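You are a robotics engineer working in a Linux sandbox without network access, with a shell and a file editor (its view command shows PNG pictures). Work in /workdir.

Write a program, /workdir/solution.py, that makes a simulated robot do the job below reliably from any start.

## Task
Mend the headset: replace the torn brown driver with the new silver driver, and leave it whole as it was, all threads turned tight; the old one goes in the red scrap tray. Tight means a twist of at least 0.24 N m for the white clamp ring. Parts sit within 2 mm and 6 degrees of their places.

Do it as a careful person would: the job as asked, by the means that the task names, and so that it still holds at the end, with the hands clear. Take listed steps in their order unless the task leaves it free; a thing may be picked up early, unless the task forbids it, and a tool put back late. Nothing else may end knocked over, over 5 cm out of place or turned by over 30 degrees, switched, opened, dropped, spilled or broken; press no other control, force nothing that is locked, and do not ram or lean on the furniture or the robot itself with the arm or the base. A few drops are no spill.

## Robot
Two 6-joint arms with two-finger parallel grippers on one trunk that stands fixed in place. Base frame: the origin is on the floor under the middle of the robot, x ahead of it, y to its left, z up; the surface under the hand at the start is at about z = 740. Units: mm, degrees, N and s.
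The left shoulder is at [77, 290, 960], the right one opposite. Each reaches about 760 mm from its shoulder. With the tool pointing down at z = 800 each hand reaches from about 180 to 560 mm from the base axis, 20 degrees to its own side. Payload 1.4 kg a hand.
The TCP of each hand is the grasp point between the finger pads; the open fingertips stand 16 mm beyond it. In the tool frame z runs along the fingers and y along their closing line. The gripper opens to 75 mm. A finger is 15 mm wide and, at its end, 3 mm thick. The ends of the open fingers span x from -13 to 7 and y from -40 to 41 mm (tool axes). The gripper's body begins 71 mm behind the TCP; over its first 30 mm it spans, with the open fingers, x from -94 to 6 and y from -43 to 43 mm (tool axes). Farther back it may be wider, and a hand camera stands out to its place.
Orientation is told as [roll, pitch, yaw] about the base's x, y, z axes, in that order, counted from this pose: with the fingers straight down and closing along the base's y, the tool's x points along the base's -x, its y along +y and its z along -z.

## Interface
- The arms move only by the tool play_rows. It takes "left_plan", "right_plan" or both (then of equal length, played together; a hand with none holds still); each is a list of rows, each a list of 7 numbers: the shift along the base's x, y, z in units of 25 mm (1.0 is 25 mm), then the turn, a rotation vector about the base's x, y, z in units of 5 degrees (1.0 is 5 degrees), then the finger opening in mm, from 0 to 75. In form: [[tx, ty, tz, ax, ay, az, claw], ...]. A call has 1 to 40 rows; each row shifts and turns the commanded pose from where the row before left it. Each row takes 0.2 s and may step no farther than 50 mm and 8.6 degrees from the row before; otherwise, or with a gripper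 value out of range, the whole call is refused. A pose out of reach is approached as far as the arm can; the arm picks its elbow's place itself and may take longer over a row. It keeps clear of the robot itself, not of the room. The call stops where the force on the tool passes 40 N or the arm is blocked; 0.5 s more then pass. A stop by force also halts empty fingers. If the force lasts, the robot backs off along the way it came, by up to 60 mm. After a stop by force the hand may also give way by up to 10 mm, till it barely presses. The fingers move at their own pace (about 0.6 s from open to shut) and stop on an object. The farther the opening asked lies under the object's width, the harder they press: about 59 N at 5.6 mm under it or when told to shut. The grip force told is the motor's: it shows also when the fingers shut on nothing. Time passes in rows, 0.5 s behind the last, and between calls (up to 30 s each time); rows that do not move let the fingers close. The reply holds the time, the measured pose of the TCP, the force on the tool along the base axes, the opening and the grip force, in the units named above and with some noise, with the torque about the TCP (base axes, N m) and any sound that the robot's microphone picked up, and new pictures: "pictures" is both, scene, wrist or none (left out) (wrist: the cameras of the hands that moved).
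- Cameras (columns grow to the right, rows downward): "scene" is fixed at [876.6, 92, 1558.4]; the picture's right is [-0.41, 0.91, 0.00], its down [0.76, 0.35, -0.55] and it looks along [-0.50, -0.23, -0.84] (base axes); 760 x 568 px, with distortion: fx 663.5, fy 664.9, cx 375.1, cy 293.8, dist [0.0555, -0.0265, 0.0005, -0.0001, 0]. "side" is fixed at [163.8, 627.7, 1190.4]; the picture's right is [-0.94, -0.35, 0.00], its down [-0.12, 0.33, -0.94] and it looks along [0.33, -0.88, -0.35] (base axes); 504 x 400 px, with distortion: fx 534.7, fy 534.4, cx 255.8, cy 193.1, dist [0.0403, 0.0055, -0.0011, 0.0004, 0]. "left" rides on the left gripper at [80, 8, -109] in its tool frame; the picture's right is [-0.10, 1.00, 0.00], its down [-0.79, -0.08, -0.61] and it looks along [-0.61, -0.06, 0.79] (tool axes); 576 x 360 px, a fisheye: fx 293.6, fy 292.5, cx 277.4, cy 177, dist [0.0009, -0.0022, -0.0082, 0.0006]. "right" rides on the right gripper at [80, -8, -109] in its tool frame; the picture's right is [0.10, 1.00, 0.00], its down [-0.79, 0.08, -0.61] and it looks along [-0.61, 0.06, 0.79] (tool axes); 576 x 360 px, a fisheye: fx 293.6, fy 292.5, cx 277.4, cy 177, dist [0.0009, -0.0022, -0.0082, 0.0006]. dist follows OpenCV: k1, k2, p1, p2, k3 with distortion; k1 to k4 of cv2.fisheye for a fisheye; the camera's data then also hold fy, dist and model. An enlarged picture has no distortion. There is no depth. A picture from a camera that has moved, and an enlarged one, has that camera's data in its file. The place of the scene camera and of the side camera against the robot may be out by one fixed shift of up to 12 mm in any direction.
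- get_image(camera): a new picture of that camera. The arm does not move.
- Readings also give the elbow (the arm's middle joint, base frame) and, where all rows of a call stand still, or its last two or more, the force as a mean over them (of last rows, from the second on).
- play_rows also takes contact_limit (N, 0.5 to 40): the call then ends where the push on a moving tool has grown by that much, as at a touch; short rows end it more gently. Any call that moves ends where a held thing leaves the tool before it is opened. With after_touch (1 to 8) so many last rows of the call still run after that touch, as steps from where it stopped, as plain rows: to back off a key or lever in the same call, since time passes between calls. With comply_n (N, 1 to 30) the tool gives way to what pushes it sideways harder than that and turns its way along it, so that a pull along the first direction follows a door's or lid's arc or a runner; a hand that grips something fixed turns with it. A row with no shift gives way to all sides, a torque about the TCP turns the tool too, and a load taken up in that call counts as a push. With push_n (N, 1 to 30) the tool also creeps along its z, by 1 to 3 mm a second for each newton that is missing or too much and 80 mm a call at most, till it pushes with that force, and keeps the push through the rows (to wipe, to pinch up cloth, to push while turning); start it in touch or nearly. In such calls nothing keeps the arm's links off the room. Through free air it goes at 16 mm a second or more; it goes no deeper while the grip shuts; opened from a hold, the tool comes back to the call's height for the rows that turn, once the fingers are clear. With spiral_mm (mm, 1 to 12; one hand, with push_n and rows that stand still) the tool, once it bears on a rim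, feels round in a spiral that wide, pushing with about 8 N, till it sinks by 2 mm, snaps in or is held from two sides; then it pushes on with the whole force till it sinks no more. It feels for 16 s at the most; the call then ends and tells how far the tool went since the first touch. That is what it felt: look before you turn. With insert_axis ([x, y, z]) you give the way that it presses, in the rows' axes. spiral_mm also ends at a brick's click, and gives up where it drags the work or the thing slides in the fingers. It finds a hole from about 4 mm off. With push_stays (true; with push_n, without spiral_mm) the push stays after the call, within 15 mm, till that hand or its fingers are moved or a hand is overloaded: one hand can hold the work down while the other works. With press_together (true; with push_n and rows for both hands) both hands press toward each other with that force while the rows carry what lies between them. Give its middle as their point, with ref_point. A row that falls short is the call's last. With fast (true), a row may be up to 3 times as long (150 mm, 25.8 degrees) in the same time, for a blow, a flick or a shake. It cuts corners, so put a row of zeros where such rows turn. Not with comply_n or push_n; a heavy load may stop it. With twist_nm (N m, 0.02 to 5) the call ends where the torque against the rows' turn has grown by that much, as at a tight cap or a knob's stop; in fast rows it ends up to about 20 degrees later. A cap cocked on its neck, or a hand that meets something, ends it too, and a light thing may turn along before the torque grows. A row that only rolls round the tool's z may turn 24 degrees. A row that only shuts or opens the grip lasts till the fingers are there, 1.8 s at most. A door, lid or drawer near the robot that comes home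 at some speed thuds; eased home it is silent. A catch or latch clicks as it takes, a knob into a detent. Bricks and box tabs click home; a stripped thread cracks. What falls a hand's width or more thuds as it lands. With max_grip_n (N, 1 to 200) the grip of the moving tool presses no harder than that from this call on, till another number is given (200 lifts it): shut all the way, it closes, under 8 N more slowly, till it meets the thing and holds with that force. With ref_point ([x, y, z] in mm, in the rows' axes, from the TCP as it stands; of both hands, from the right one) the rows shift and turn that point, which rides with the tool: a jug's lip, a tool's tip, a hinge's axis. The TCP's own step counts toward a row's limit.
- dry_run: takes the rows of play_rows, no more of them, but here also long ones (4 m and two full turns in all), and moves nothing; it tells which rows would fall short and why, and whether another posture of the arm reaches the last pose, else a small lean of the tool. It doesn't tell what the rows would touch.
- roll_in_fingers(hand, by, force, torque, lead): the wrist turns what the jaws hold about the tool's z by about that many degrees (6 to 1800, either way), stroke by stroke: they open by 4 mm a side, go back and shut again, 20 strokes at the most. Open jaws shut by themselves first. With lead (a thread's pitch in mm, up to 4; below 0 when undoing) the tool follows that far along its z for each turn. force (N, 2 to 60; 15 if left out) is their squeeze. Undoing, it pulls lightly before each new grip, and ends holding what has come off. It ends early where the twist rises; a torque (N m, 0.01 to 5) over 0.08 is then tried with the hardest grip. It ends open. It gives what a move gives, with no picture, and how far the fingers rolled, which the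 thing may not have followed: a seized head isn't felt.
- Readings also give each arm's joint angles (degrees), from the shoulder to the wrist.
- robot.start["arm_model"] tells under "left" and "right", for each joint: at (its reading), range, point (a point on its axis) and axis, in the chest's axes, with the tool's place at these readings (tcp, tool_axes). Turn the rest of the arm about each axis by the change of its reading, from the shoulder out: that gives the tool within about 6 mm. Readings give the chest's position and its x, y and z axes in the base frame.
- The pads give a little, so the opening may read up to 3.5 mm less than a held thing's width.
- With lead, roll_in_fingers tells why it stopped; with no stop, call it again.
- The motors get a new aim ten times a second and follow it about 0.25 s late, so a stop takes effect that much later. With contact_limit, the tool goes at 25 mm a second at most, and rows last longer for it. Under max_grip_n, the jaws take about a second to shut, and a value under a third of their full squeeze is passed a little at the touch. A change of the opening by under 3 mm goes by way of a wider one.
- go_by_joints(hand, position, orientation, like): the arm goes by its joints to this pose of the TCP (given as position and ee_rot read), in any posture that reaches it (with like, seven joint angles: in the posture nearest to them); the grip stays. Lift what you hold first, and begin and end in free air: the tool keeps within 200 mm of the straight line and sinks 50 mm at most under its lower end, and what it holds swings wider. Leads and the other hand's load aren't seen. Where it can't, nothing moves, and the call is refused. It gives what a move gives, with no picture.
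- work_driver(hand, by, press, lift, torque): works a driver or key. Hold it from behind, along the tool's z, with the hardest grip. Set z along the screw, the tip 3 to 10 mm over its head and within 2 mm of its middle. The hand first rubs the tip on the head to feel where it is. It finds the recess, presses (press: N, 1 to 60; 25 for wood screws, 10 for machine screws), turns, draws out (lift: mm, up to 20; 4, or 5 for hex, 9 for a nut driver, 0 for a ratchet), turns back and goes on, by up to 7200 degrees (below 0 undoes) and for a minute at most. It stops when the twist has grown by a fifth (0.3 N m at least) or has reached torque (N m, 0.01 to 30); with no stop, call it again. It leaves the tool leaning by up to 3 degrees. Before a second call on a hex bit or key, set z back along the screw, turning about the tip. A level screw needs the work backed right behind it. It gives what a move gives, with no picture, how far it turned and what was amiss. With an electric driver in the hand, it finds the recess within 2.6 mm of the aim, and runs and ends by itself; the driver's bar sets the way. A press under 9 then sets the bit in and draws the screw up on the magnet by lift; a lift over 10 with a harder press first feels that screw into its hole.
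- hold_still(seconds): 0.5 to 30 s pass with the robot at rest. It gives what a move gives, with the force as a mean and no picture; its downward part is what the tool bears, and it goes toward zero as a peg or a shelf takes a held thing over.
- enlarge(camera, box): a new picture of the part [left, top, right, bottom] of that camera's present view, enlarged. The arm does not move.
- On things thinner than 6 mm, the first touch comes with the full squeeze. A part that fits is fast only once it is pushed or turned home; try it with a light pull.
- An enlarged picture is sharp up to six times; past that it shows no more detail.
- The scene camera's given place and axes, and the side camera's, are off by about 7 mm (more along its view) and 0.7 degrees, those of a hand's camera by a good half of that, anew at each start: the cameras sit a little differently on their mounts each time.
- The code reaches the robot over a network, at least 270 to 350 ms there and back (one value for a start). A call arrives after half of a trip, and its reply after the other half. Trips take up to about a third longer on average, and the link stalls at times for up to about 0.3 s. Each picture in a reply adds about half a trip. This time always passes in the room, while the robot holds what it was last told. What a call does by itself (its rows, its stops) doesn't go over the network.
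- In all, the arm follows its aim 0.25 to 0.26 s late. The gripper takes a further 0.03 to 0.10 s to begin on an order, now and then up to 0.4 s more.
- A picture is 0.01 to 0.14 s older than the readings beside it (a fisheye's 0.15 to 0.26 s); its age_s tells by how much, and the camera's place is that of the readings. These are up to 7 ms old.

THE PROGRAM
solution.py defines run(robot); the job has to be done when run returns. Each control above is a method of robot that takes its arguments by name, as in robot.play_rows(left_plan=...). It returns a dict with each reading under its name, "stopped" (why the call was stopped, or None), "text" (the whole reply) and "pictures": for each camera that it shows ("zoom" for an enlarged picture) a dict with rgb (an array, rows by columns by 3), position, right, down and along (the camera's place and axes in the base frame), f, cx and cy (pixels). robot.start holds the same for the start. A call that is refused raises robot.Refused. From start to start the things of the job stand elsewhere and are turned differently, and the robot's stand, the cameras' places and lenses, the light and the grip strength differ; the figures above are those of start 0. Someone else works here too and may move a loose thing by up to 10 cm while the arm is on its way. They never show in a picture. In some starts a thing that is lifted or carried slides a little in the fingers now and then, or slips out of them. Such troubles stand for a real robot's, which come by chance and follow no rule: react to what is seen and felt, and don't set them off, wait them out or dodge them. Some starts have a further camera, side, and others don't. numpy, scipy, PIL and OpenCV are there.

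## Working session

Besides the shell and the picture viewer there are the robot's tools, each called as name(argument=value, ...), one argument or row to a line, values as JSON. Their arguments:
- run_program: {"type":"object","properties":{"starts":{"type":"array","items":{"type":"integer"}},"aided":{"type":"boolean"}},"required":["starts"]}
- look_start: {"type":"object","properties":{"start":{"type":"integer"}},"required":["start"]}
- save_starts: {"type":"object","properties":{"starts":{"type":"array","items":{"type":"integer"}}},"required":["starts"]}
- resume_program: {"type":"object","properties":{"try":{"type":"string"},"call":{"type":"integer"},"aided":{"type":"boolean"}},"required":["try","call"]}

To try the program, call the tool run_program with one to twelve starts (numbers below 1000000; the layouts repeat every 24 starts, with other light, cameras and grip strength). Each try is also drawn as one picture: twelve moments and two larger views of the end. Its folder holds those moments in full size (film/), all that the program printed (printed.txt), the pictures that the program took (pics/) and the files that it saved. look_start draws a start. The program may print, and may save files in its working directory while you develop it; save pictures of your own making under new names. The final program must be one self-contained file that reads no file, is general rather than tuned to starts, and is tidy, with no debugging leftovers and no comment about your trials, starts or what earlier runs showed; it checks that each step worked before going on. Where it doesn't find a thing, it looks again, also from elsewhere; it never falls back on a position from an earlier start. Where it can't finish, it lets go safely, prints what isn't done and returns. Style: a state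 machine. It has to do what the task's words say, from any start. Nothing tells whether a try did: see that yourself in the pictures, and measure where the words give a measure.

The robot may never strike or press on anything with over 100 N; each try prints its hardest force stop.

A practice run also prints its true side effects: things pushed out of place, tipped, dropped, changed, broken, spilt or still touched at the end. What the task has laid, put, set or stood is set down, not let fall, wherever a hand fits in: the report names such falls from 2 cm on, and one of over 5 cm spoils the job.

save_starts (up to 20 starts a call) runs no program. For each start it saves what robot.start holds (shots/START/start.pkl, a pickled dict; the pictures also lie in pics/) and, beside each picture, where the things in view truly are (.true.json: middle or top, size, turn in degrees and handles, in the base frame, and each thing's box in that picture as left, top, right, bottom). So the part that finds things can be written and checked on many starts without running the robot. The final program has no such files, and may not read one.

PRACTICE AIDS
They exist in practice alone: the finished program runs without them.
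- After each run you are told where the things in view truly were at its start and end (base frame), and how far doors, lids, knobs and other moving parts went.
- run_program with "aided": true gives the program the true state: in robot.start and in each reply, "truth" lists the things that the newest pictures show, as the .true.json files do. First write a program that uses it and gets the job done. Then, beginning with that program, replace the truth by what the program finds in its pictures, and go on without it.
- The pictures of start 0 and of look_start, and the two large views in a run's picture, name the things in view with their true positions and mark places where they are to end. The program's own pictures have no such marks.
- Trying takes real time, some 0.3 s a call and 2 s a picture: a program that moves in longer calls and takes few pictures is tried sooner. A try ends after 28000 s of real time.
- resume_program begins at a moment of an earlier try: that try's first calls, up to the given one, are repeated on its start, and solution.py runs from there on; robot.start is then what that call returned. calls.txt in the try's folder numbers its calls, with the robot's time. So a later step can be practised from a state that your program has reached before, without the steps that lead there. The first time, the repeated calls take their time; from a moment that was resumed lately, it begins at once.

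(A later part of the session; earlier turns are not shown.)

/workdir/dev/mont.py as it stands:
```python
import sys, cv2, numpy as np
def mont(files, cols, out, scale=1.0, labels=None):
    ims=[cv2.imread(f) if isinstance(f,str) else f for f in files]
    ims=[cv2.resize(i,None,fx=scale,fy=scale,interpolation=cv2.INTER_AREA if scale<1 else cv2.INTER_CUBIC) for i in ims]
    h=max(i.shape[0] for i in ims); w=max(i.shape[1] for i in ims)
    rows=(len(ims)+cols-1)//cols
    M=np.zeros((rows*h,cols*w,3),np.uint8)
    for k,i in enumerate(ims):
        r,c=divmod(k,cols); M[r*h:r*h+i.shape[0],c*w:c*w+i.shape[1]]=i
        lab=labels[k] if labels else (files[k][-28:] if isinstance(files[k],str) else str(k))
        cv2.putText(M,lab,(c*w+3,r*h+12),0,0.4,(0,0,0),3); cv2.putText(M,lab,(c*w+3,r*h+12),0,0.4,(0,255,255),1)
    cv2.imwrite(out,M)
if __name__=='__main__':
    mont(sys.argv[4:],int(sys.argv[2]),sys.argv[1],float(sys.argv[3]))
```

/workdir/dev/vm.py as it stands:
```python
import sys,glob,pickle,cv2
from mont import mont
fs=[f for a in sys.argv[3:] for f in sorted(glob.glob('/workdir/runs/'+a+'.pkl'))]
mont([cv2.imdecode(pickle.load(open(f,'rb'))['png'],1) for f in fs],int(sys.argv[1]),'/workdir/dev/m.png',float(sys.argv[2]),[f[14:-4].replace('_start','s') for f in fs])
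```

```bash
cd /workdir/runs; for s in 29 27 26; do echo == $s; awk '/== unscrew_ring/{f=1} f' 040_start$s/log.txt | grep -v "descend\|look" | cut -c1-140 | sed -n 16,46p; done
```

```text
== 29
    [170] shut 40 w=52.8 moved=[-0.9  0.5 -1.2] lag=[-0.3  0.9  0.8]
    [176] stroke 1 angle=159 twists=[-0.04]
      cup [61.1 29.6 -0.7]
      fit clamp ring: guess=[61.1 29.6 43. ] top=[60.9 29.3 44.6] at_h=[60.6 28.1 43. ] lean=0.7 q=0.99
    [190] shut 40 w=52.2 moved=[ 0.3 -0.2 -0. ] lag=[ 0.3 -0.   1.5]
    [196] stroke 1 angle=159 twists=[-0.03]
take ring off
    == take_ring_off at call 196, t=324.6, real 00:40:51
      cup None
      fit clamp ring: guess=[61.1 29.6 43. ] top=[61.5 30.  45.4] at_h=[63.4 29.2 43. ] lean=0.4 q=0.83
      cup None
      fit clamp ring: guess=[61.1 29.6 43. ] top=[61.5 30.1 45.5] at_h=[63.4 29.3 43. ] lean=0.7 q=0.83
    [214] shut 30 w=52.0 moved=[-0.2 -0.  -0.1] lag=[-0.1  1.   0.9]
      fit clamp ring: guess=[61.5 30.1 45.5] top=[61.4 29.7 45.1] at_h=[61.  29.8 45.5] lean=0.5 q=0.83
      cup None
unscrew ring
    == unscrew_ring at call 251, t=393.4, real 00:42:44
      cup [61.2 29.5 -0.5]
      fit clamp ring: guess=[61.2 29.5 43. ] top=[64.1 27.3 46.6] at_h=[63.7 24.5 43. ] lean=4.4 q=0.92
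    [269] shut 40 w=52.7 moved=[ 2.6 -1.6 -0.8] lag=[ 1.4 -1.8  0.8]
    [275] stroke 1 angle=160 twists=[0.0]
take ring off
    == take_ring_off at call 275, t=433.0, real 00:43:53
      cup None
      fit clamp ring: guess=[61.2 29.5 43. ] top=[61.7 30.1 45.5] at_h=[63.5 29.3 43. ] lean=0.4 q=0.83
      cup None
      fit clamp ring: guess=[61.2 29.5 43. ] top=[61.7 30.1 45.4] at_h=[63.6 29.3 43. ] lean=0.6 q=0.84
    [293] shut 30 w=53.0 moved=[-0.7  1.  -1.1] lag=[-0.3  1.3  0.9]
      fit clamp ring: guess=[61.7 30.1 45.4] top=[61.5 30.1 45.4] at_h=[61.6 30.1 45.4] lean=0.6 q=0.78
      cup None
unscrew ring
== 27
    [176] shut 40 w=53.0 moved=[-0.  -0.1  0.2] lag=[0.1 0.2 1.8]
    [181] stroke 1 angle=159 twists=[-0.08]
      cup [61.6 29.7 -0.3]
      fit clamp ring: guess=[61.6 29.7 43. ] top=[61.4 29.2 44.8] at_h=[61.3 27.9 43. ] lean=0.6 q=0.86
    [196] shut 40 w=51.7 moved=[ 1.   0.7 -0.4] lag=[ 1.1 -0.1  3.7]
    [202] stroke 1 angle=159 twists=[-0.01]
take ring off
    == take_ring_off at call 202, t=323.7, real 00:40:57
      cup None
      fit clamp ring: guess=[61.6 29.7 43. ] top=[62.  30.  45.1] at_h=[63.6 29.5 43. ] lean=0.6 q=0.92
      cup None
      fit clamp ring: guess=[61.6 29.7 43. ] top=[61.9 30.  45.2] at_h=[63.8 29.4 43. ] lean=0.7 q=0.92
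    [218] shut 30 w=52.0 moved=[-0.1  0.1 -0. ] lag=[-0.9  0.4  2.7]
      fit clamp ring: guess=[61.9 30.  45.2] top=[61.9 29.3 45.1] at_h=[61.7 29.4 45.2] lean=0.4 q=0.86
      cup None
unscrew ring
    == unscrew_ring at call 247, t=380.0, real 00:42:20
      cup [61.9 29.  -0.8]
      fit clamp ring: guess=[61.9 29.  43. ] top=[62.  29.  45.3] at_h=[61.8 27.3 43. ] lean=0.7 q=0.99
    [261] shut 40 w=52.6 moved=[ 2.  -0.2  0.2] lag=[ 0.9 -1.1  2.5]
    [263] STOPPED stopped in row 15 (left hand): the held thing left the tool; the commanded pose is now the measured one
  setback: the left arm was stopped: stopped in row 15 (left hand): the held thing left the tool; the commanded pose is now the measured one
unscrew ring
    == unscrew_ring at call 267, t=411.7, real 00:43:04
      cup [60.6 29.6 -1.3]
      fit clamp ring: guess=[60.6 29.6 43. ] top=[60.4 29.7 45.2] at_h=[60.1 27.9 43. ] lean=0.7 q=0.98
    [285] shut 40 w=52.5 moved=[ 1.2 -0.2  0.3] lag=[1.6 0.2 1.9]
    [287] STOPPED stopped in row 15 (left hand): the held thing left the tool; the commanded pose is now the measured one
  setback: the left arm was stopped: stopped in row 15 (left hand): the held thing left the tool; the commanded pose is now the measured one
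unscrew ring
    == unscrew_ring at call 291, t=447.7, real 00:44:02
== 26
    [183] shut 40 w=52.3 moved=[ 0.5 -1.3 -0.2] lag=[ 0.5 -0.5  0.3]
    [188] stroke 1 angle=158 twists=[-0.07]
      cup None
      fit clamp ring: guess=[61.3 30.3 43. ] top=[60.3 29.7 44.6] at_h=[59.1 29.  43. ] lean=0.6 q=1.00
    [203] shut 40 w=52.0 moved=[ 0.2 -1.3 -0.3] lag=[ 0.6 -1.1  1.4]
    [209] stroke 1 angle=158 twists=[-0.05]
take ring off
    == take_ring_off at call 209, t=358.7, real 00:42:02
      cup None
      fit clamp ring: guess=[61.3 30.3 43. ] top=[61.4 30.2 45.2] at_h=[61.9 28.3 43. ] lean=0.5 q=1.00
      cup None
      fit clamp ring: guess=[61.3 30.3 43. ] top=[61.2 30.2 45.3] at_h=[61.9 28.1 43. ] lean=0.7 q=1.00
    [226] shut 30 w=52.8 moved=[-0.2  0.1 -0.1] lag=[0.3 0.6 0.6]
      fit clamp ring: guess=[61.2 30.2 45.3] top=[60.9 29.9 45.1] at_h=[60.8 30.2 45.3] lean=0.2 q=0.84
      cup None
unscrew ring
    == unscrew_ring at call 261, t=426.4, real 00:44:11
      cup [60.7 28.8 -1.2]
      fit clamp ring: guess=[60.7 28.8 43. ] top=[60.7 28.7 44.8] at_h=[59.3 28.  43. ] lean=0.6 q=1.00
    [276] shut 40 w=52.2 moved=[ 0.1 -0.3 -0.1] lag=[ 0.5 -0.2  0.8]
    [278] STOPPED stopped in row 14 (left hand): the held thing left the tool; the commanded pose is now the measured one
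  setback: the left arm was stopped: stopped in row 14 (left hand): the held thing left the tool; the commanded pose is now the measured one
unscrew ring
    == unscrew_ring at call 282, t=461.5, real 00:45:09
      cup [62.1 31.  -0.2]
      fit clamp ring: guess=[62.1 31.  43. ] top=[61.4 30.5 44.6] at_h=[60.2 29.9 43. ] lean=0.4 q=0.95
    [298] shut 40 w=52.6 moved=[ 0.2  0.1 -0.3] lag=[-0.1 -1.2  1.3]
    [300] STOPPED stopped in row 18 (left hand): the held thing left the tool; the commanded pose is now the measured one
  setback: the left arm was stopped: stopped in row 18 (left hand): the held thing left the tool; the commanded pose is now the measured one
unscrew ring
    == unscrew_ring at call 304, t=498.0, real 00:46:09
```

```bash
cd /workdir/runs; cut -c1-170 040_start40/log.txt | head -24; echo; cut -c1-170 040_start47/log.txt | head -24; echo;  cut -c1-170 040_start27/log.txt | head -20
```

```text
get bearings
    == get_bearings at call 0, t=0.0, real 00:31:21
    [5] look l  tip=[-226.3  414.   211.3] rpy=[ 0.9 -7.   0.4] jump=[-1.7  2.7 -1.9] n=[163, 254] w=75.3
    [7] look r  tip=[-230.4 -152.8  243.4] rpy=[ 0.2 -1.1  1. ] jump=[-3.6 -5.  -1.6] n=[552, 554] w=74.8
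    [10] look l  tip=[-184.3  228.5  216.8] rpy=[ -3.8 -12.2 -29.9] jump=[  3.2 -15.    2.7] n=[375, 420] w=75.3
    [11] look r  tip=[-185.8 -328.6  215.3] rpy=[ -0.4 -11.2  37.3] jump=[ 0.6 -0.8  0.8] n=[323, 320] w=74.8
    [12] look l  tip=[-184.1  228.3  216.9] rpy=[ -3.8 -12.3 -29.9] jump=[ 0.1 -0.1  0. ] n=[442, 446] w=75.3
      fit ear pad: guess=[60.  32.5 57.7] top=[59.8 33.1 59.9] at_h=[62.5 30.9 57.7] lean=0.1 q=0.84
loosen pad
    == loosen_pad at call 13, t=None, real 00:32:25
  setback: the left arm was stopped: out of reach
loosen pad
    == loosen_pad at call 15, t=30.2, real 00:32:34
    [16] STOPPED stopped in row 2 (left hand): the arm was blocked; the commanded pose is now the measured one
  setback: the left arm was stopped: stopped in row 2 (left hand): the arm was blocked; the commanded pose is now the measured one
loosen pad
    == loosen_pad at call 17, t=32.8, real 00:32:38
  setback: the left arm was stopped: out of reach
loosen pad
    == loosen_pad at call 19, t=35.2, real 00:32:41
  setback: the left arm was stopped: out of reach
loosen pad
    == loosen_pad at call 21, t=37.5, real 00:32:44
  setback: the left arm was stopped: out of reach

get bearings
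    == get_bearings at call 0, t=0.0, real 00:32:09
    [5] look l  tip=[-160.2  103.9  210.1] rpy=[-1.4 -3.1  0.7] jump=[-1.7 12.  -0.5] n=[505, 510] w=75.1
    [7] look r  tip=[-227.3 -208.3  252.1] rpy=[-1.1 -0.2  2.2] jump=[-1.  11.7 -1.8] n=[554, 557] w=74.9
    [10] look l  tip=[-183.9  182.9  216.5] rpy=[  0.7 -11.5 -30. ] jump=[0.2 1.7 1.6] n=[478, 477] w=75.1
    [11] look r  tip=[-199.9 -332.6  215. ] rpy=[  0.3 -11.   50.5] jump=[-2.4  2.   0.1] n=[338, 340] w=74.9
    [12] look l  tip=[-184.2  183.2  216.1] rpy=[  0.7 -11.5 -30. ] jump=[-0.2  0.2 -0.3] n=[462, 464] w=75.1
      fit ear pad: guess=[200.   47.5  57.7] None
      fit ear pad: guess=[152.5 100.   57.7] None
      fit ear pad: guess=[152.5  -2.5  57.7] None
    [16] look r  tip=[-199.8 -333.   215. ] rpy=[  0.4 -10.9  50.4] jump=[ 0.3 -0.1  0.2] n=[353, 348] w=74.9
      fit ear pad: guess=[45.  10.  57.7] None
      fit ear pad: guess=[77.5 52.5 57.7] top=[74.  46.6 59. ] at_h=[75.6 48.9 57.7] lean=2.6 q=0.44
loosen pad
    == loosen_pad at call 18, t=None, real 00:33:31
    [21] look l  tip=[84.9 79.7 86. ] rpy=[ -0.9 -16.2 -14.8] jump=[-1.2  0.2  1. ] n=[204] w=41.9
      fit ear pad: guess=[75.6 48.9 58.7] None
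  setback: the ear pad is not on the cup
loosen pad
    == loosen_pad at call 22, t=None, real 00:33:43
    [25] look l  tip=[84.  80.4 76.6] rpy=[ -0.7 -16.  -14.8] jump=[ 0.4  0.  -0. ] n=[201] w=41.9
      fit ear pad: guess=[75.6 48.9 58.7] None
  setback: the ear pad is not on the cup
loosen pad

get bearings
    == get_bearings at call 0, t=0.0, real 00:31:20
    [5] look l  tip=[-161.4  131.9  246.6] rpy=[ 1.3  0.5 -0.6] jump=[ 5.5 -0.7 -0.5] n=[521, 515] w=75.2
    [7] look r  tip=[-221.9 -231.8  207.7] rpy=[-0.3 -1.5  1.6] jump=[ 4.9 -1.3 -2.7] n=[331, 486] w=74.9
    [10] look l  tip=[-185.3  133.7  213.5] rpy=[  0.1 -11.1 -29.9] jump=[-0.5 -2.  -0.7] n=[495, 493] w=75.2
    [11] look r  tip=[-226.9 -325.8  216.2] rpy=[ -0.4 -11.5  55. ] jump=[-0.4  1.   2.3] n=[324, 326] w=74.9
    [12] look l  tip=[-185.5  133.8  213.4] rpy=[  0.1 -11.1 -29.9] jump=[ 0.  0. -0.] n=[469, 472] w=75.2
      fit ear pad: guess=[42.5 42.5 57.7] None
      fit ear pad: guess=[60.  30.  57.7] top=[60.4 31.6 59.9] at_h=[63.2 30.3 57.7] lean=0.1 q=0.89
loosen pad
    == loosen_pad at call 14, t=None, real 00:32:27
    [17] look l  tip=[72.  63.8 82.1] rpy=[ -0.2 -12.2 -12.3] jump=[ 1.   2.3 -0.6] n=[265] w=42.1
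      fit ear pad: guess=[63.2 30.3 58.7] top=[62.4 30.5 57.6] at_h=[61.7 31.  58.7] lean=0.4 q=0.86
    [25] descend () {'above': 20.800000000000004} ok=True steps=5 tip-goal=[ 0.7 -0.6 20.4]
    [26] look l  tip=[73.6 60.6 60.4] rpy=[  0.  -12.5 -12.5] jump=[-0.2 -0.2  0.2] n=[257] w=42.1
    [34] descend () {'stall': 4} ok=False steps=8 tip-goal=[ 1.  -0.6  1.7]
    [36] shut 200 w=26.7 moved=[ 0.2 -1.6  1. ] lag=[ 5.  -3.7 25.1]
    [37] HEARD 'pop'
  setback: the left arm was stopped: out of reach
loosen pad
```

```bash
cd /workdir/runs; awk '/== fit_new_driver/{f=1} f' 040_start38/log.txt | cut -c1-150 | grep -v "fit new driver: guess" | sed -n 1,34p; echo ...; awk '/== set_ring_on/{f=1} f' 040_start38/log.txt | cut -c1-150 | head -48
```

```text
    == fit_new_driver at call 482, t=700.6, real 00:51:23
    [483] look l  tip=[-185.2  235.2  219.9] rpy=[  0.7 -13.1 -30.6] jump=[-3.2 -1.6  3.3] n=[376, 385] w=75.0
    [484] look r  tip=[-189.7 -330.   211.9] rpy=[ -0.4 -11.9  37.1] jump=[ 0.1 -0.1 -0.2] n=[222, 221] w=74.8
    [486] look l  tip=[-133.8   51.4  143.4] rpy=[ -0.2 -11.  -33.9] jump=[ 2.1  0.6 -1. ] n=[437, 32] w=75.0
    [489] look l  tip=[-185.   235.3  215. ] rpy=[  0.6 -11.7 -31.2] jump=[-1.8 -1.   0.6] n=[386, 384] w=75.0
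    [490] look r  tip=[-189.7 -330.4  211.8] rpy=[ -0.4 -12.   37.1] jump=[ 0.  -0.1 -0.3] n=[241, 232] w=74.8
    [493] look r  tip=[ 116.3 -264.5   53.1] rpy=[  0.4 -22.1  10.7] jump=[-0.4 -3.3  4.3] n=[160] w=54.9
    [501] descend () {'above': 15.4} ok=True steps=4 tip-goal=[ 1.   0.8 16.7]
    [502] look r  tip=[ 116.  -258.7   26.3] rpy=[  0.1 -22.2  10.4] jump=[ 0.6 -0.   0.1] n=[169] w=54.9
    [504] descend () {'above': 9.9} ok=True steps=1 tip-goal=[-0.   0.5 10.5]
    [509] descend () {'stall': 3} ok=True steps=5 tip-goal=[-0.8 -0.  -1.7]
    [511] shut 12 w=38.9 moved=[ 0.2 -0.5 -0.1] lag=[-1.3 -0.9 -0.9]
    [512] look r  tip=[ 111.7 -259.6    4.7] rpy=[ -0.  -21.8  10.4] jump=[-0.3  1.2 -0.4] n=[174] w=38.9
    [519] look r  tip=[-103.2 -169.8   30.8] rpy=[  1.  -21.7  29.5] jump=[-2.5  2.   0.3] n=[182] w=38.9
    [523] descend () {'above': 9} ok=True steps=3 tip-goal=[-0.4  0.6 10.4]
    [524] look r  tip=[-101.6 -171.    15.2] rpy=[  0.3 -22.2  29.6] jump=[-0.4  1.   0.2] n=[139] w=38.9
    [529] descend () {'stall': 4} ok=True steps=5 tip-goal=[-0.1 -0.2  0.6]
    [537] look l  tip=[ -91.5 -175.    46.6] rpy=[ -0.4 -17.2 -52. ] jump=[ 3.9  2.4 -3.7] n=[229] w=53.7
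    [543] descend () {'above': 12.8} ok=True steps=2 tip-goal=[ 0.4 -0.  11.9]
    [544] look l  tip=[ -98.4 -172.5   23.1] rpy=[  0.  -18.6 -51.6] jump=[-0.4  0.2 -0.8] n=[181] w=53.7
    [548] descend () {'above': 7.3} ok=True steps=3 tip-goal=[0.6 0.8 7. ]
    [555] descend () {'stall': 3} ok=True steps=7 tip-goal=[ 0.2 -0.1 -0.5]
    [557] shut 12 w=38.9 moved=[ 1.1 -1.8  3.9] lag=[ 1.7 -1.9  5.8]
    [558] look l  tip=[ -97.3 -174.1   16.6] rpy=[  0.1 -19.6 -51.9] jump=[ 0.2 -0.1  0.7] n=[162] w=38.9
  setback: the fingers sit too deep or too high on the driver
fit new driver
    == fit_new_driver at call 562, t=833.7, real 00:54:53
    [565] look l  tip=[ -94.7 -177.4   51.6] rpy=[  0.3 -18.7 -52.2] jump=[-0.5 -0.9  0.1] n=[216] w=53.8
    [573] descend () {'above': 12.8} ok=True steps=4 tip-goal=[-1.3  1.  13. ]
    [574] look l  tip=[ -99.  -173.    25.3] rpy=[ -0.1 -17.3 -52. ] jump=[-0.7 -0.2  0.1] n=[193] w=53.8
    [576] descend () {'above': 7.3} ok=True steps=1 tip-goal=[-1.3  0.5  7.6]
    [580] descend () {'stall': 3} ok=True steps=4 tip-goal=[-0.3  0.1  0.2]
    [582] shut 12 w=39.0 moved=[ 0.4  0.3 -0.1] lag=[ 0.7 -1.5  4.6]
    [583] look l  tip=[ -97.5 -173.9   14.1] rpy=[  0.  -17.  -52.1] jump=[-0.   0.5 -0.2] n=[183] w=39.0
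...
    == set_ring_on at call 821, t=None, real 01:04:08
    [825] look l  tip=[-55.  205.6  47.6] rpy=[  0.5 -18.9  -5.1] jump=[-0.3 -3.8  2.2] n=[344] w=65.7
      fit clamp ring: guess=[-60. 212.  15.] top=[-59.3 212.6  14.8] at_h=[-59.4 212.6  15. ] lean=0.0 q=0.80
    [829] look l  tip=[-54.7 209.4  44.8] rpy=[  0.8 -18.3 -19.6] jump=[-0.1 -0.3 -0.2] n=[338] w=65.7
      fit clamp ring: guess=[-59.4 212.6  15. ] top=[-59.2 212.1  14.7] at_h=[-59.4 212.3  15. ] lean=0.2 q=0.78
    [835] descend () {'above': 17} ok=True steps=3 tip-goal=[-1.9 -0.1 17.5]
    [836] look l  tip=[-59.5 212.   24.3] rpy=[ -0.2 -17.5 -19.2] jump=[ 0.3 -0.   0.1] n=[287] w=65.7
      fit clamp ring: guess=[-59.4 212.3  15. ] top=[-59.5 212.2  15. ] at_h=[-59.5 212.2  15. ] lean=0.3 q=0.87
    [839] descend () {'above': 11.5} ok=True steps=2 tip-goal=[ 1.2  0.3 12.3]
    [844] descend () {'stall': 3} ok=True steps=5 tip-goal=[0.2 0.6 0.6]
    [846] shut 30 w=52.7 moved=[-0.  -0.2  0. ] lag=[ 1.1 -1.8  2.1]
    [847] look l  tip=[-57.6 212.3   7.3] rpy=[ -0.1 -17.7 -19.2] jump=[ 0.2  1.5 -0.5] n=[239] w=52.7
      fit clamp ring: guess=[-59.5 212.2  15. ] top=[-59.3 212.7  15.1] at_h=[-59.1 212.7  15. ] lean=0.3 q=0.96
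    [852] look l  tip=[68.8 32.4 73.6] rpy=[ -0.  -18.  -23.6] jump=[-0.1  2.6 -1.2] n=[307] w=52.7
      cup [62.9 31.8 -0. ]
      fit clamp ring: guess=[67.3 32.9 81.3] top=[67.2 32.9 81.1] at_h=[66.9 33.1 81.3] lean=0.4 q=0.76
    [858] descend () {'above': 16} ok=True steps=3 tip-goal=[ 0.3 -0.5 16.7]
    [859] look l  tip=[64.8 30.7 54.4] rpy=[ -0.2 -17.8 -23.3] jump=[-0.  -0.1  0.1] n=[274] w=52.7
      cup [62.8 31.9  0.1]
      fit clamp ring: guess=[63.3 31.3 62.2] top=[63.2 31.3 62. ] at_h=[63.1 31.4 62.2] lean=0.9 q=0.77
    [862] descend () {'above': 11} ok=True steps=1 tip-goal=[-0.8 -0.5 11.5]
    [863] look l  tip=[63.6 31.  49. ] rpy=[ -0.2 -17.7 -23.3] jump=[ 0.1  0.1 -0.2] n=[278] w=52.7
    [868] look l  tip=[63.  31.1 46.7] rpy=[ -0.2 -17.5 -23.3] jump=[-0.3 -1.   0.1] n=[286] w=52.7
    [872] look l  tip=[64.1 30.6 46.3] rpy=[ -0.2 -17.6 -23.3] jump=[-0.2 -0.5 -0.1] n=[290] w=52.7
    [874] look l  tip=[64.2 30.6 46.3] rpy=[ -0.2 -17.6 -23.3] jump=[-0.1 -0.3 -0. ] n=[276] w=52.7
    [876] look l  tip=[64.3 30.7 46.3] rpy=[ -0.2 -17.6 -23.3] jump=[-0.4 -0.4  0.1] n=[280] w=52.7
    [882] descend () {'stall': 5} ok=True steps=6 tip-goal=[ 0.3 -0.3  0.3]
    [883] look l  tip=[64.7 30.8 37.9] rpy=[ -0.1 -17.8 -23.3] jump=[ 0.1 -0.4 -0.1] n=[262] w=52.7
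      cup None
  setback: the cup's dots do not show
    [890] look l  tip=[-10.3 -26.3  46.3] rpy=[  1.8 -17.  -34.5] jump=[ 0.3 -0.2  0.2] n=[309] w=52.7
    [895] look l  tip=[ -87.6 -157.9   37.6] rpy=[  0.4 -17.4 -50.2] jump=[ 1.2 -0.4 -2. ] n=[225] w=52.7
    [901] look l  tip=[ 51.2 209.3  47.8] rpy=[ -1.3 -20.1  -3.8] jump=[-1.3  1.8  3.5] n=[231] w=52.7
    [906] look l  tip=[  6.2 279.9  37.5] rpy=[  0.4 -18.    5. ] jump=[-0.7 -1.2 -0.1] n=[205] w=52.7
  setback: no spot stays free for the clamp ring
    [911] look l  tip=[-69.1 301.1  54.6] rpy=[  0.1 -22.2   9.8] jump=[ 1.3 -0.1  1.3] n=[180] w=52.7
    [914] look l  tip=[ 69.8 303.2  42.2] rpy=[  0.4 -17.7   7.1] jump=[-2.4  3.1 -1.4] n=[105] w=53.1
  setback: there is no free spot within reach
  setback: there is no free spot within reach
set ring on
    == set_ring_on at call 914, t=1292.4, real 01:09:05
    [918] look l  tip=[-52.9 207.2  46.1] rpy=[  0.3 -18.3  -4.9] jump=[ 2.3 -2.8  0.6] n=[423] w=66.1
      fit clamp ring: guess=[-59.5 212.2  15. ] None
      fit clamp ring: guess=[172.5 160.   15. ] None
      fit clamp ring: guess=[170.  142.5  15. ] None
      fit clamp ring: guess=[175.  212.5  15. ] None
  setback: the clamp ring is no longer where it was
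  setback: there is no free spot within reach
```

```bash
cd /workdir/dev; ls ../runs/040_start29/v02[01]*z.pkl ../runs/040_start26/v0[12][90]*z.pkl ../runs/040_start27/v020*z.pkl | xargs -n1 basename | tr '\n' ' '; python3 vm.py 3 0.7 '040_start29/v020[01]z' '040_start27/v020[67]z' '040_start26/v019[23]z' '040_start47/v0012w' '040_start47/v0016w' '040_start40/v0012w'
```

```text
v0107z.pkl v0192z.pkl v0206z.pkl v0200z.pkl v0206z.pkl v0216z.pkl 
```

View /workdir/dev/m.png

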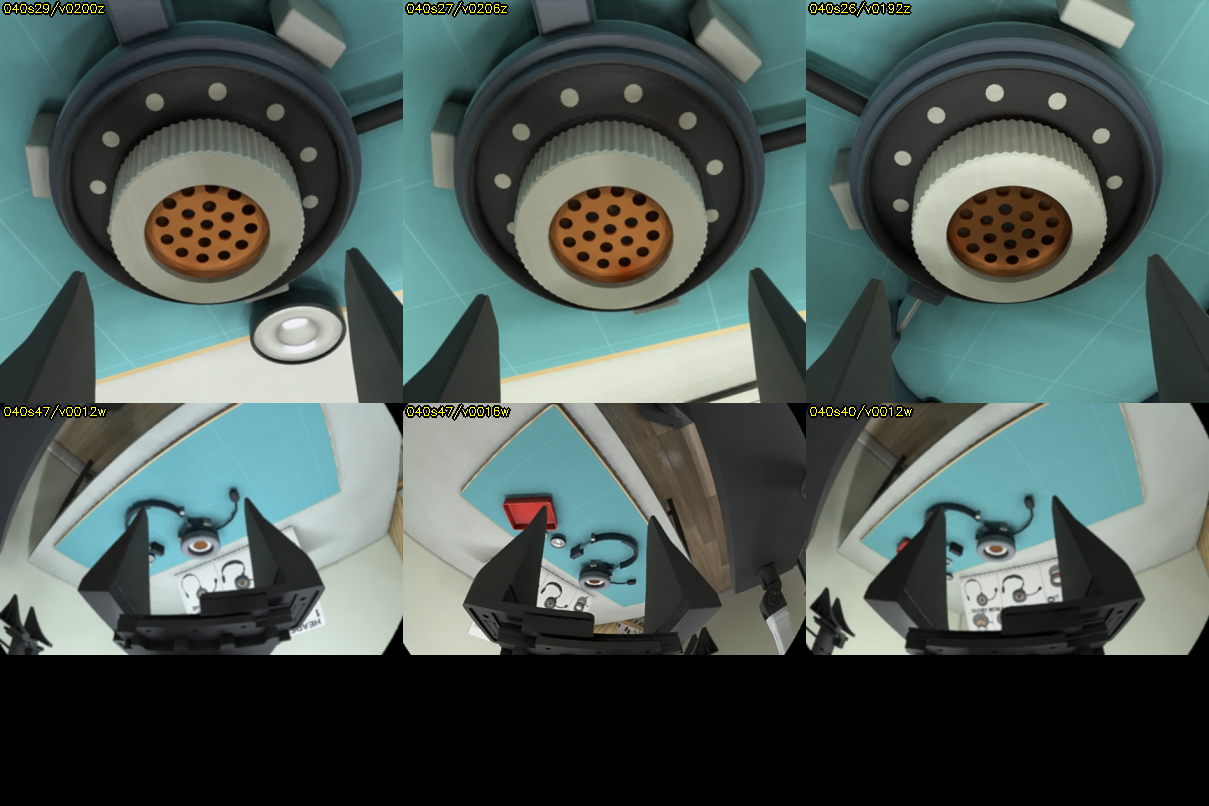

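```bash
cd /workdir/dev; wc -l src/*; cat src/a_base.py
```

```text
  334 src/a_base.py
  308 src/b_hand.py
  302 src/c_parts.py
  789 src/d_job.py
 1733 total
"""Replace the torn driver of a one-ear headset.

All places are given in the mat's frame: origin in the middle of the teal mat, x away from the
robot, y along the mat to the left, z up, in mm.  The arms' own readings are several millimetres
and degrees off, so each hand finds its true pose from the mat's grid and finds the parts in the
same picture.  The job itself is the state machine in class Job.
"""
import copy
from dataclasses import dataclass

import cv2
import numpy as np
from scipy.ndimage import map_coordinates
from scipy.optimize import least_squares
from scipy.spatial.transform import Rotation

UP = np.array([0.0, 0.0, 1.0])
FINGERS_DOWN = np.diag([-1.0, 1.0, -1.0])
CIRCLE = np.array([[np.cos(angle), np.sin(angle), 0] for angle in np.radians(range(0, 360, 10))])

MAT_HALF = np.array([156.0, 396.0])
MAT_THICKNESS = 12.0
TABLE_HEIGHT = 740.0
GRID_PITCH = 50


class Setback(Exception):
    """A step did not work out; the state machine looks again and retries."""


# ---------------------------------------------------------------- geometry

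def rotation(vector):
    """Rotation matrix of a rotation vector in degrees."""
    return Rotation.from_rotvec(vector, degrees=True).as_matrix()


def rotation_vector(matrix):
    return Rotation.from_matrix(matrix).as_rotvec(degrees=True)


def attitude(yaw, tilt):
    """Tool axes with the fingers leaning by tilt towards the heading yaw and closing level."""
    return rotation([0, 0, yaw]) @ rotation([0, -tilt, 0]) @ FINGERS_DOWN


def heading(vector):
    return float(np.degrees(np.arctan2(vector[1], vector[0])))


def wrap(angle):
    return (angle + 180) % 360 - 180


def at(place, z):
    return np.array([place[0], place[1], z], float)


def apart(a, b=(0.0, 0.0)):
    """Level distance between two places."""
    return float(np.hypot(a[0] - b[0], a[1] - b[1]))


def ground(place):
    """Height of the surface at a place: the mat, or the table beside it."""
    return 0.0 if np.all(np.abs(place[:2]) < MAT_HALF + 4) else -MAT_THICKNESS


def robust(residuals):
    """Residuals for least_squares that give outliers little weight."""
    return np.sign(residuals) * np.sqrt(np.log1p(residuals ** 2))


class Kinematics:
    """The arm's model, to tell which poses it reaches with room to spare."""

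    JOINTS = [0, 1, 3, 4, 5, 6]
    LEAST_ELBOW_BEND = 42
    LIMIT_MARGIN = 5

    def __init__(self, start, name):
        model = start["arm_model"][name]
        chest = np.array(start["chest position"])
        self.rest = np.array(model["at"])[self.JOINTS]
        self.points = np.array(model["point"])[self.JOINTS] + chest
        self.axes = np.array(model["axis"])[self.JOINTS]
        self.axes /= np.linalg.norm(self.axes, axis=1, keepdims=True)
        self.tcp = np.array(model["tcp"]) + chest
        self.tool = Rotation.from_matrix(np.array(model["tool_axes"]).T).as_matrix()
        limits = np.array(model["range"], float)[self.JOINTS]
        self.low, self.high = limits[:, 0] + self.LIMIT_MARGIN, limits[:, 1] - self.LIMIT_MARGIN
        self.low[2] = self.LEAST_ELBOW_BEND

    def forward(self, angles):
        turn, shift, axes, points = np.eye(3), np.zeros(3), [], []
        steps = rotation(self.axes * (angles - self.rest)[:, None])
        for axis, point, step in zip(self.axes, self.points, steps):
            axes.append(turn @ axis)
            points.append(turn @ point + shift)
            shift = turn @ (point - step @ point) + shift
            turn = turn @ step
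        tcp = turn @ self.tcp + shift
        jacobian = np.vstack([np.radians(np.cross(axes, tcp - points)).T, 3 * np.array(axes).T])
        return tcp, turn @ self.tool, jacobian

    def reaches(self, tcp, tool):
        angles = self.rest.copy()
        for _ in range(30):
            now, now_tool, jacobian = self.forward(angles)
            error = np.r_[tcp - now, 3 * rotation_vector(tool @ now_tool.T)]
            if np.linalg.norm(error) < 0.5:
                return bool(np.all((angles > self.low) & (angles < self.high)))
            step = jacobian.T @ np.linalg.solve(jacobian @ jacobian.T + 0.03 * np.eye(6), error)
            angles += step * min(1, 20 / np.abs(step).max())
            angles[2] = max(angles[2], 15)
        return False


# ---------------------------------------------------------------- pictures

class View:
    """A picture with its lens, the camera's pose and two colour measures.

    warmth is log(red / the mean of green and blue) and light is log(red), both counted from the
    mat's colour.  Warmth hardly changes in shadow: 0 on the mat, about 0.4 on anything grey.
    """

    def __init__(self, picture, mat_colour=None):
        self.rgb = picture["rgb"]
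        self.focal = np.array([picture["f"], picture.get("fy", picture["f"])])
        self.centre = np.array([picture["cx"], picture["cy"]])
        self.fisheye = picture.get("model") == "fisheye"
        self.dist = picture.get("dist")
        axes = np.c_[picture["right"], picture["down"], picture["along"]]
        self.axes = Rotation.from_matrix(axes).as_matrix()
        self.position = np.array(picture["position"], float)
        logs = np.log(cv2.GaussianBlur(self.rgb.astype(np.float32), (0, 0), 0.8) + 4)
        self.warmth = logs[..., 0] - (logs[..., 1] + logs[..., 2]) / 2
        if mat_colour is None:
            teal = (self.warmth < min(-0.2, np.percentile(self.warmth, 8) + 0.15)) & (self.rgb[..., 1] > 60)
            mat_colour = np.median(logs[teal], axis=0) if teal.any() else np.log([115, 180, 178])
        self.mat_colour = mat_colour
        self.warmth -= mat_colour[0] - (mat_colour[1] + mat_colour[2]) / 2
        self.light = logs[..., 0] - mat_colour[0]
        self.clear = np.ones_like(self.light)
        self.images = {}

    def measured(self, measure):
        if measure not in self.images:
            self.images[measure] = measure(self)
        return self.images[measure]

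    @property
    def mat(self):
        return (self.warmth < 0.16) & (self.light > -1.0) & (self.clear > 0)

    @property
    def bare(self):
        """The mat less its rims and less thin dark things, which take on its colour."""
        thin = cv2.morphologyEx(self.light, cv2.MORPH_BLACKHAT, np.ones((15, 15))) > 0.3
        return cv2.erode((self.mat & ~thin).astype(np.uint8), np.ones((3, 3)))

    def posed(self, axes, position):
        view = copy.copy(self)
        view.axes, view.position = axes, position
        return view

    def nudged(self, change):
        """The view with the camera turned by change[:3] and shifted by change[3:]."""
        return self.posed(rotation(change[:3]) @ self.axes, self.position + change[3:])

    def project(self, points):
        local = (np.asarray(points, float) - self.position) @ self.axes
        across, depth = local[..., :2], local[..., 2]
        if self.fisheye:
            radius = np.linalg.norm(across, axis=-1)
            angle = np.minimum(np.arctan2(radius, depth), 1.5)
            scale = angle * np.polyval([*self.dist[::-1], 1], angle ** 2) / np.maximum(radius, 1e-9)
        else:
            scale = 1 / np.maximum(depth, 1e-3)
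            if self.dist is not None:
                square = np.minimum((across ** 2).sum(-1) * scale ** 2, 1)
                scale = scale * np.polyval([self.dist[4], self.dist[1], self.dist[0], 1], square)
        return self.centre + self.focal * across * scale[..., None]

    def rays(self, pixels):
        flat = (np.asarray(pixels, float) - self.centre) / self.focal
        if self.fisheye:
            angle = radius = np.linalg.norm(flat, axis=-1)
            for _ in range(6):
                angle = radius / np.polyval([*self.dist[::-1], 1], angle ** 2)
            flat = flat * (np.tan(angle) / np.maximum(radius, 1e-9))[..., None]
        rays = np.concatenate([flat, np.ones_like(flat[..., :1])], axis=-1) @ self.axes.T
        return rays / np.linalg.norm(rays, axis=-1, keepdims=True)

    def on_plane(self, pixels, z):
        rays = self.rays(pixels)
        return self.position + rays * ((z - self.position[2]) / np.minimum(rays[..., 2:], -0.05))

    def pixels_per_mm(self, point):
        return self.focal[0] / np.linalg.norm(point - self.position)

    def hide(self, points):
        """Mark the outline of these points as hidden."""
        hull = cv2.convexHull(np.clip(self.project(points), -5000, 5000).astype(np.int32))
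        cv2.fillConvexPoly(self.clear, hull, 0)


def sample(image, pixels):
    """Values of an image at fractional pixels; 0 outside it."""
    return map_coordinates(np.asarray(image, np.float32), [pixels[..., 1], pixels[..., 0]], order=1)


def line_normals(view, points, directions):
    """Pixels of these points, the picture's step for 1 mm along each line, and the lines' normals."""
    pixels = view.project(points)
    steps = view.project(points + directions) - pixels
    normals = np.c_[-steps[:, 1], steps[:, 0]] / (np.linalg.norm(steps, axis=1, keepdims=True) + 1e-9)
    return pixels, steps, normals


def plane_points(xs, ys, z):
    x, y = np.meshgrid(xs, ys, indexing="ij")
    return np.dstack([x, y, np.full(x.shape, float(z))])


# ---------------------------------------------------------------- the mat

POSE_DOUBT = np.array([3.0, 3.0, 3.0, 12.0, 12.0, 12.0])


def best_rectangle(evidence, half, middle, reach, cell):
    """Mean evidence, axes and middle of the level rectangle that covers the most evidence."""
    square = plane_points(*[np.arange(-reach, reach, cell)] * 2, 0)
    best = (-np.inf, None, None)
    for yaw in range(-90, 90, 3):
        axes = rotation([0, 0, yaw])
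        points = middle + square @ axes.T
        cover = cv2.blur(evidence(points), tuple(int(side / cell) * 2 + 1 for side in half[::-1]), borderType=cv2.BORDER_CONSTANT)
        if cover.max() > best[0]:
            best = (cover.max(), axes, points[np.unravel_index(cover.argmax(), cover.shape)])
    return best


def find_mat(views):
    """Rough axes and origin of the mat in the base frame, from views posed in the base frame."""
    votes = [np.where(view.mat, 1.0, np.where(view.light > 0, -0.4, 0.0)) for view in views]

    def evidence(points):
        return np.clip(sum(sample(vote, view.project(points)) for vote, view in zip(votes, views)), -0.4, 1)

    score, axes, origin = best_rectangle(evidence, MAT_HALF, np.array([400, 0, TABLE_HEIGHT + MAT_THICKNESS]), 750, 8)
    if score < 0.25:
        raise Setback("the mat is not in view")
    return axes, origin


def fit_mat_outline(view):
    """The view, posed so that the mat's border lies where the picture shows it."""
    mat = cv2.morphologyEx(view.mat.astype(np.uint8), cv2.MORPH_OPEN, np.ones((3, 3)))
    outlines = [c[::2, 0] for c in cv2.findContours(mat, cv2.RETR_EXTERNAL, cv2.CHAIN_APPROX_NONE)[0] if len(c) > 60]
    if not outlines:
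        return view
    pixels = np.vstack(outlines).astype(float)
    soft = cv2.GaussianBlur(mat.astype(np.float32), (0, 0), 2)
    outward = -np.c_[sample(cv2.Sobel(soft, -1, 1, 0), pixels), sample(cv2.Sobel(soft, -1, 0, 1), pixels)]
    outward /= np.linalg.norm(outward, axis=1, keepdims=True) + 1e-9
    table = (view.warmth > 0.2) & (view.light > -0.1)
    border = np.all([sample(table, pixels + step * outward) > 0.5 for step in (3, 9)], axis=0)
    border &= sample(view.mat, pixels + 16 * outward) < 0.5
    pixels = (pixels + 0.5 * outward)[border]

    def residuals(change, scale):
        moved = view.nudged(change)
        points = moved.on_plane(pixels, 0)
        slant = view.focal[0] * moved.position[2] / ((points - moved.position) ** 2).sum(1)
        return np.r_[robust(np.max(np.abs(points[:, :2]) - MAT_HALF, axis=1) * slant / scale), change / POSE_DOUBT]

    change = np.zeros(6)
    for scale in (20, 8, 3, 1.5):
        change = least_squares(residuals, change, args=(scale,), x_scale=POSE_DOUBT, max_nfev=20).x
    return view.nudged(change)


def grid_samples():
    lines_x, lines_y = [np.arange(-(half - 10) // GRID_PITCH + 1, (half - 10) // GRID_PITCH + 1) * GRID_PITCH
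                        for half in MAT_HALF]
    along_y = plane_points(lines_x, np.arange(-385, 386, 6), 0).reshape(-1, 3)
    along_x = plane_points(np.arange(-147, 148, 6), lines_y, 0).reshape(-1, 3)
    return np.vstack([along_y, along_x]), np.repeat([[0, 1.0, 0], [1.0, 0, 0]], [len(along_y), len(along_x)], axis=0)


GRID_POINTS, GRID_DIRECTIONS = grid_samples()


def fit_mat_grid(view, windows):
    """The view posed by the mat's grid lines, and the number of line pieces that agree with it.

    In each pass the lines are sought within so many pixels of where the pose so far puts them.
    """
    mat = cv2.erode(view.mat.astype(np.uint8), np.ones((5, 5)), borderValue=0).astype(np.float32)
    grey = np.log(cv2.GaussianBlur(view.rgb.astype(np.float32) @ np.float32([0.55, 0.3, 0.15]), (0, 0), 0.7) + 4)
    change, agreeing = np.zeros(6), 0
    for window in windows:
        moved = view.nudged(change)
        pixels, steps, normals = line_normals(moved, GRID_POINTS, GRID_DIRECTIONS)
        to_next_line = moved.project(GRID_POINTS + GRID_PITCH * GRID_DIRECTIONS[:, [1, 0, 2]]) - pixels
        free = np.abs((to_next_line * normals).sum(1)) > 2.5 * window
        for side in (-1, 0, 1):
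            free &= sample(mat, pixels + side * min(window, 6) * normals) > 0.9
        if free.sum() < 30:
            continue
        points, pixels, steps, normals = GRID_POINTS[free], pixels[free], steps[free], normals[free]
        offsets = np.linspace(-window, window, 2 * max(12, int(window)) + 1)
        across = pixels[:, None] + offsets[:, None] * normals[:, None]
        flank = (np.maximum(2.5, 0.9 * np.linalg.norm(steps, axis=1))[:, None] * normals)[:, None]
        along = np.linspace(-6, 6, 11)[:, None, None, None] * steps[:, None]
        left, middle, right = [sample(grey, across + side * flank + along).mean(0) for side in (-1, 0, 1)]
        ridge = (middle - (left + right) / 2) * (middle > np.maximum(left, right) + 0.005) * (sample(mat, across) > 0.9)
        peak = ridge.argmax(1)
        found = (peak > 0) & (peak < len(offsets) - 1)
        points, normals = points[found], normals[found]
        seen = pixels[found] + offsets[peak[found], None] * normals

        def residuals(change, scale):
            misses = ((view.nudged(change).project(points) - seen) * normals).sum(1)
            return np.r_[robust(misses / scale), change / POSE_DOUBT]

        for scale in (window / 4, max(0.35, window / 14)):
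            fit = least_squares(residuals, change, args=(scale,), x_scale=POSE_DOUBT, max_nfev=25)
            change = fit.x
        agreeing = int((np.abs(fit.fun[:-6]) < 1).sum())
    return view.nudged(change), agreeing
```

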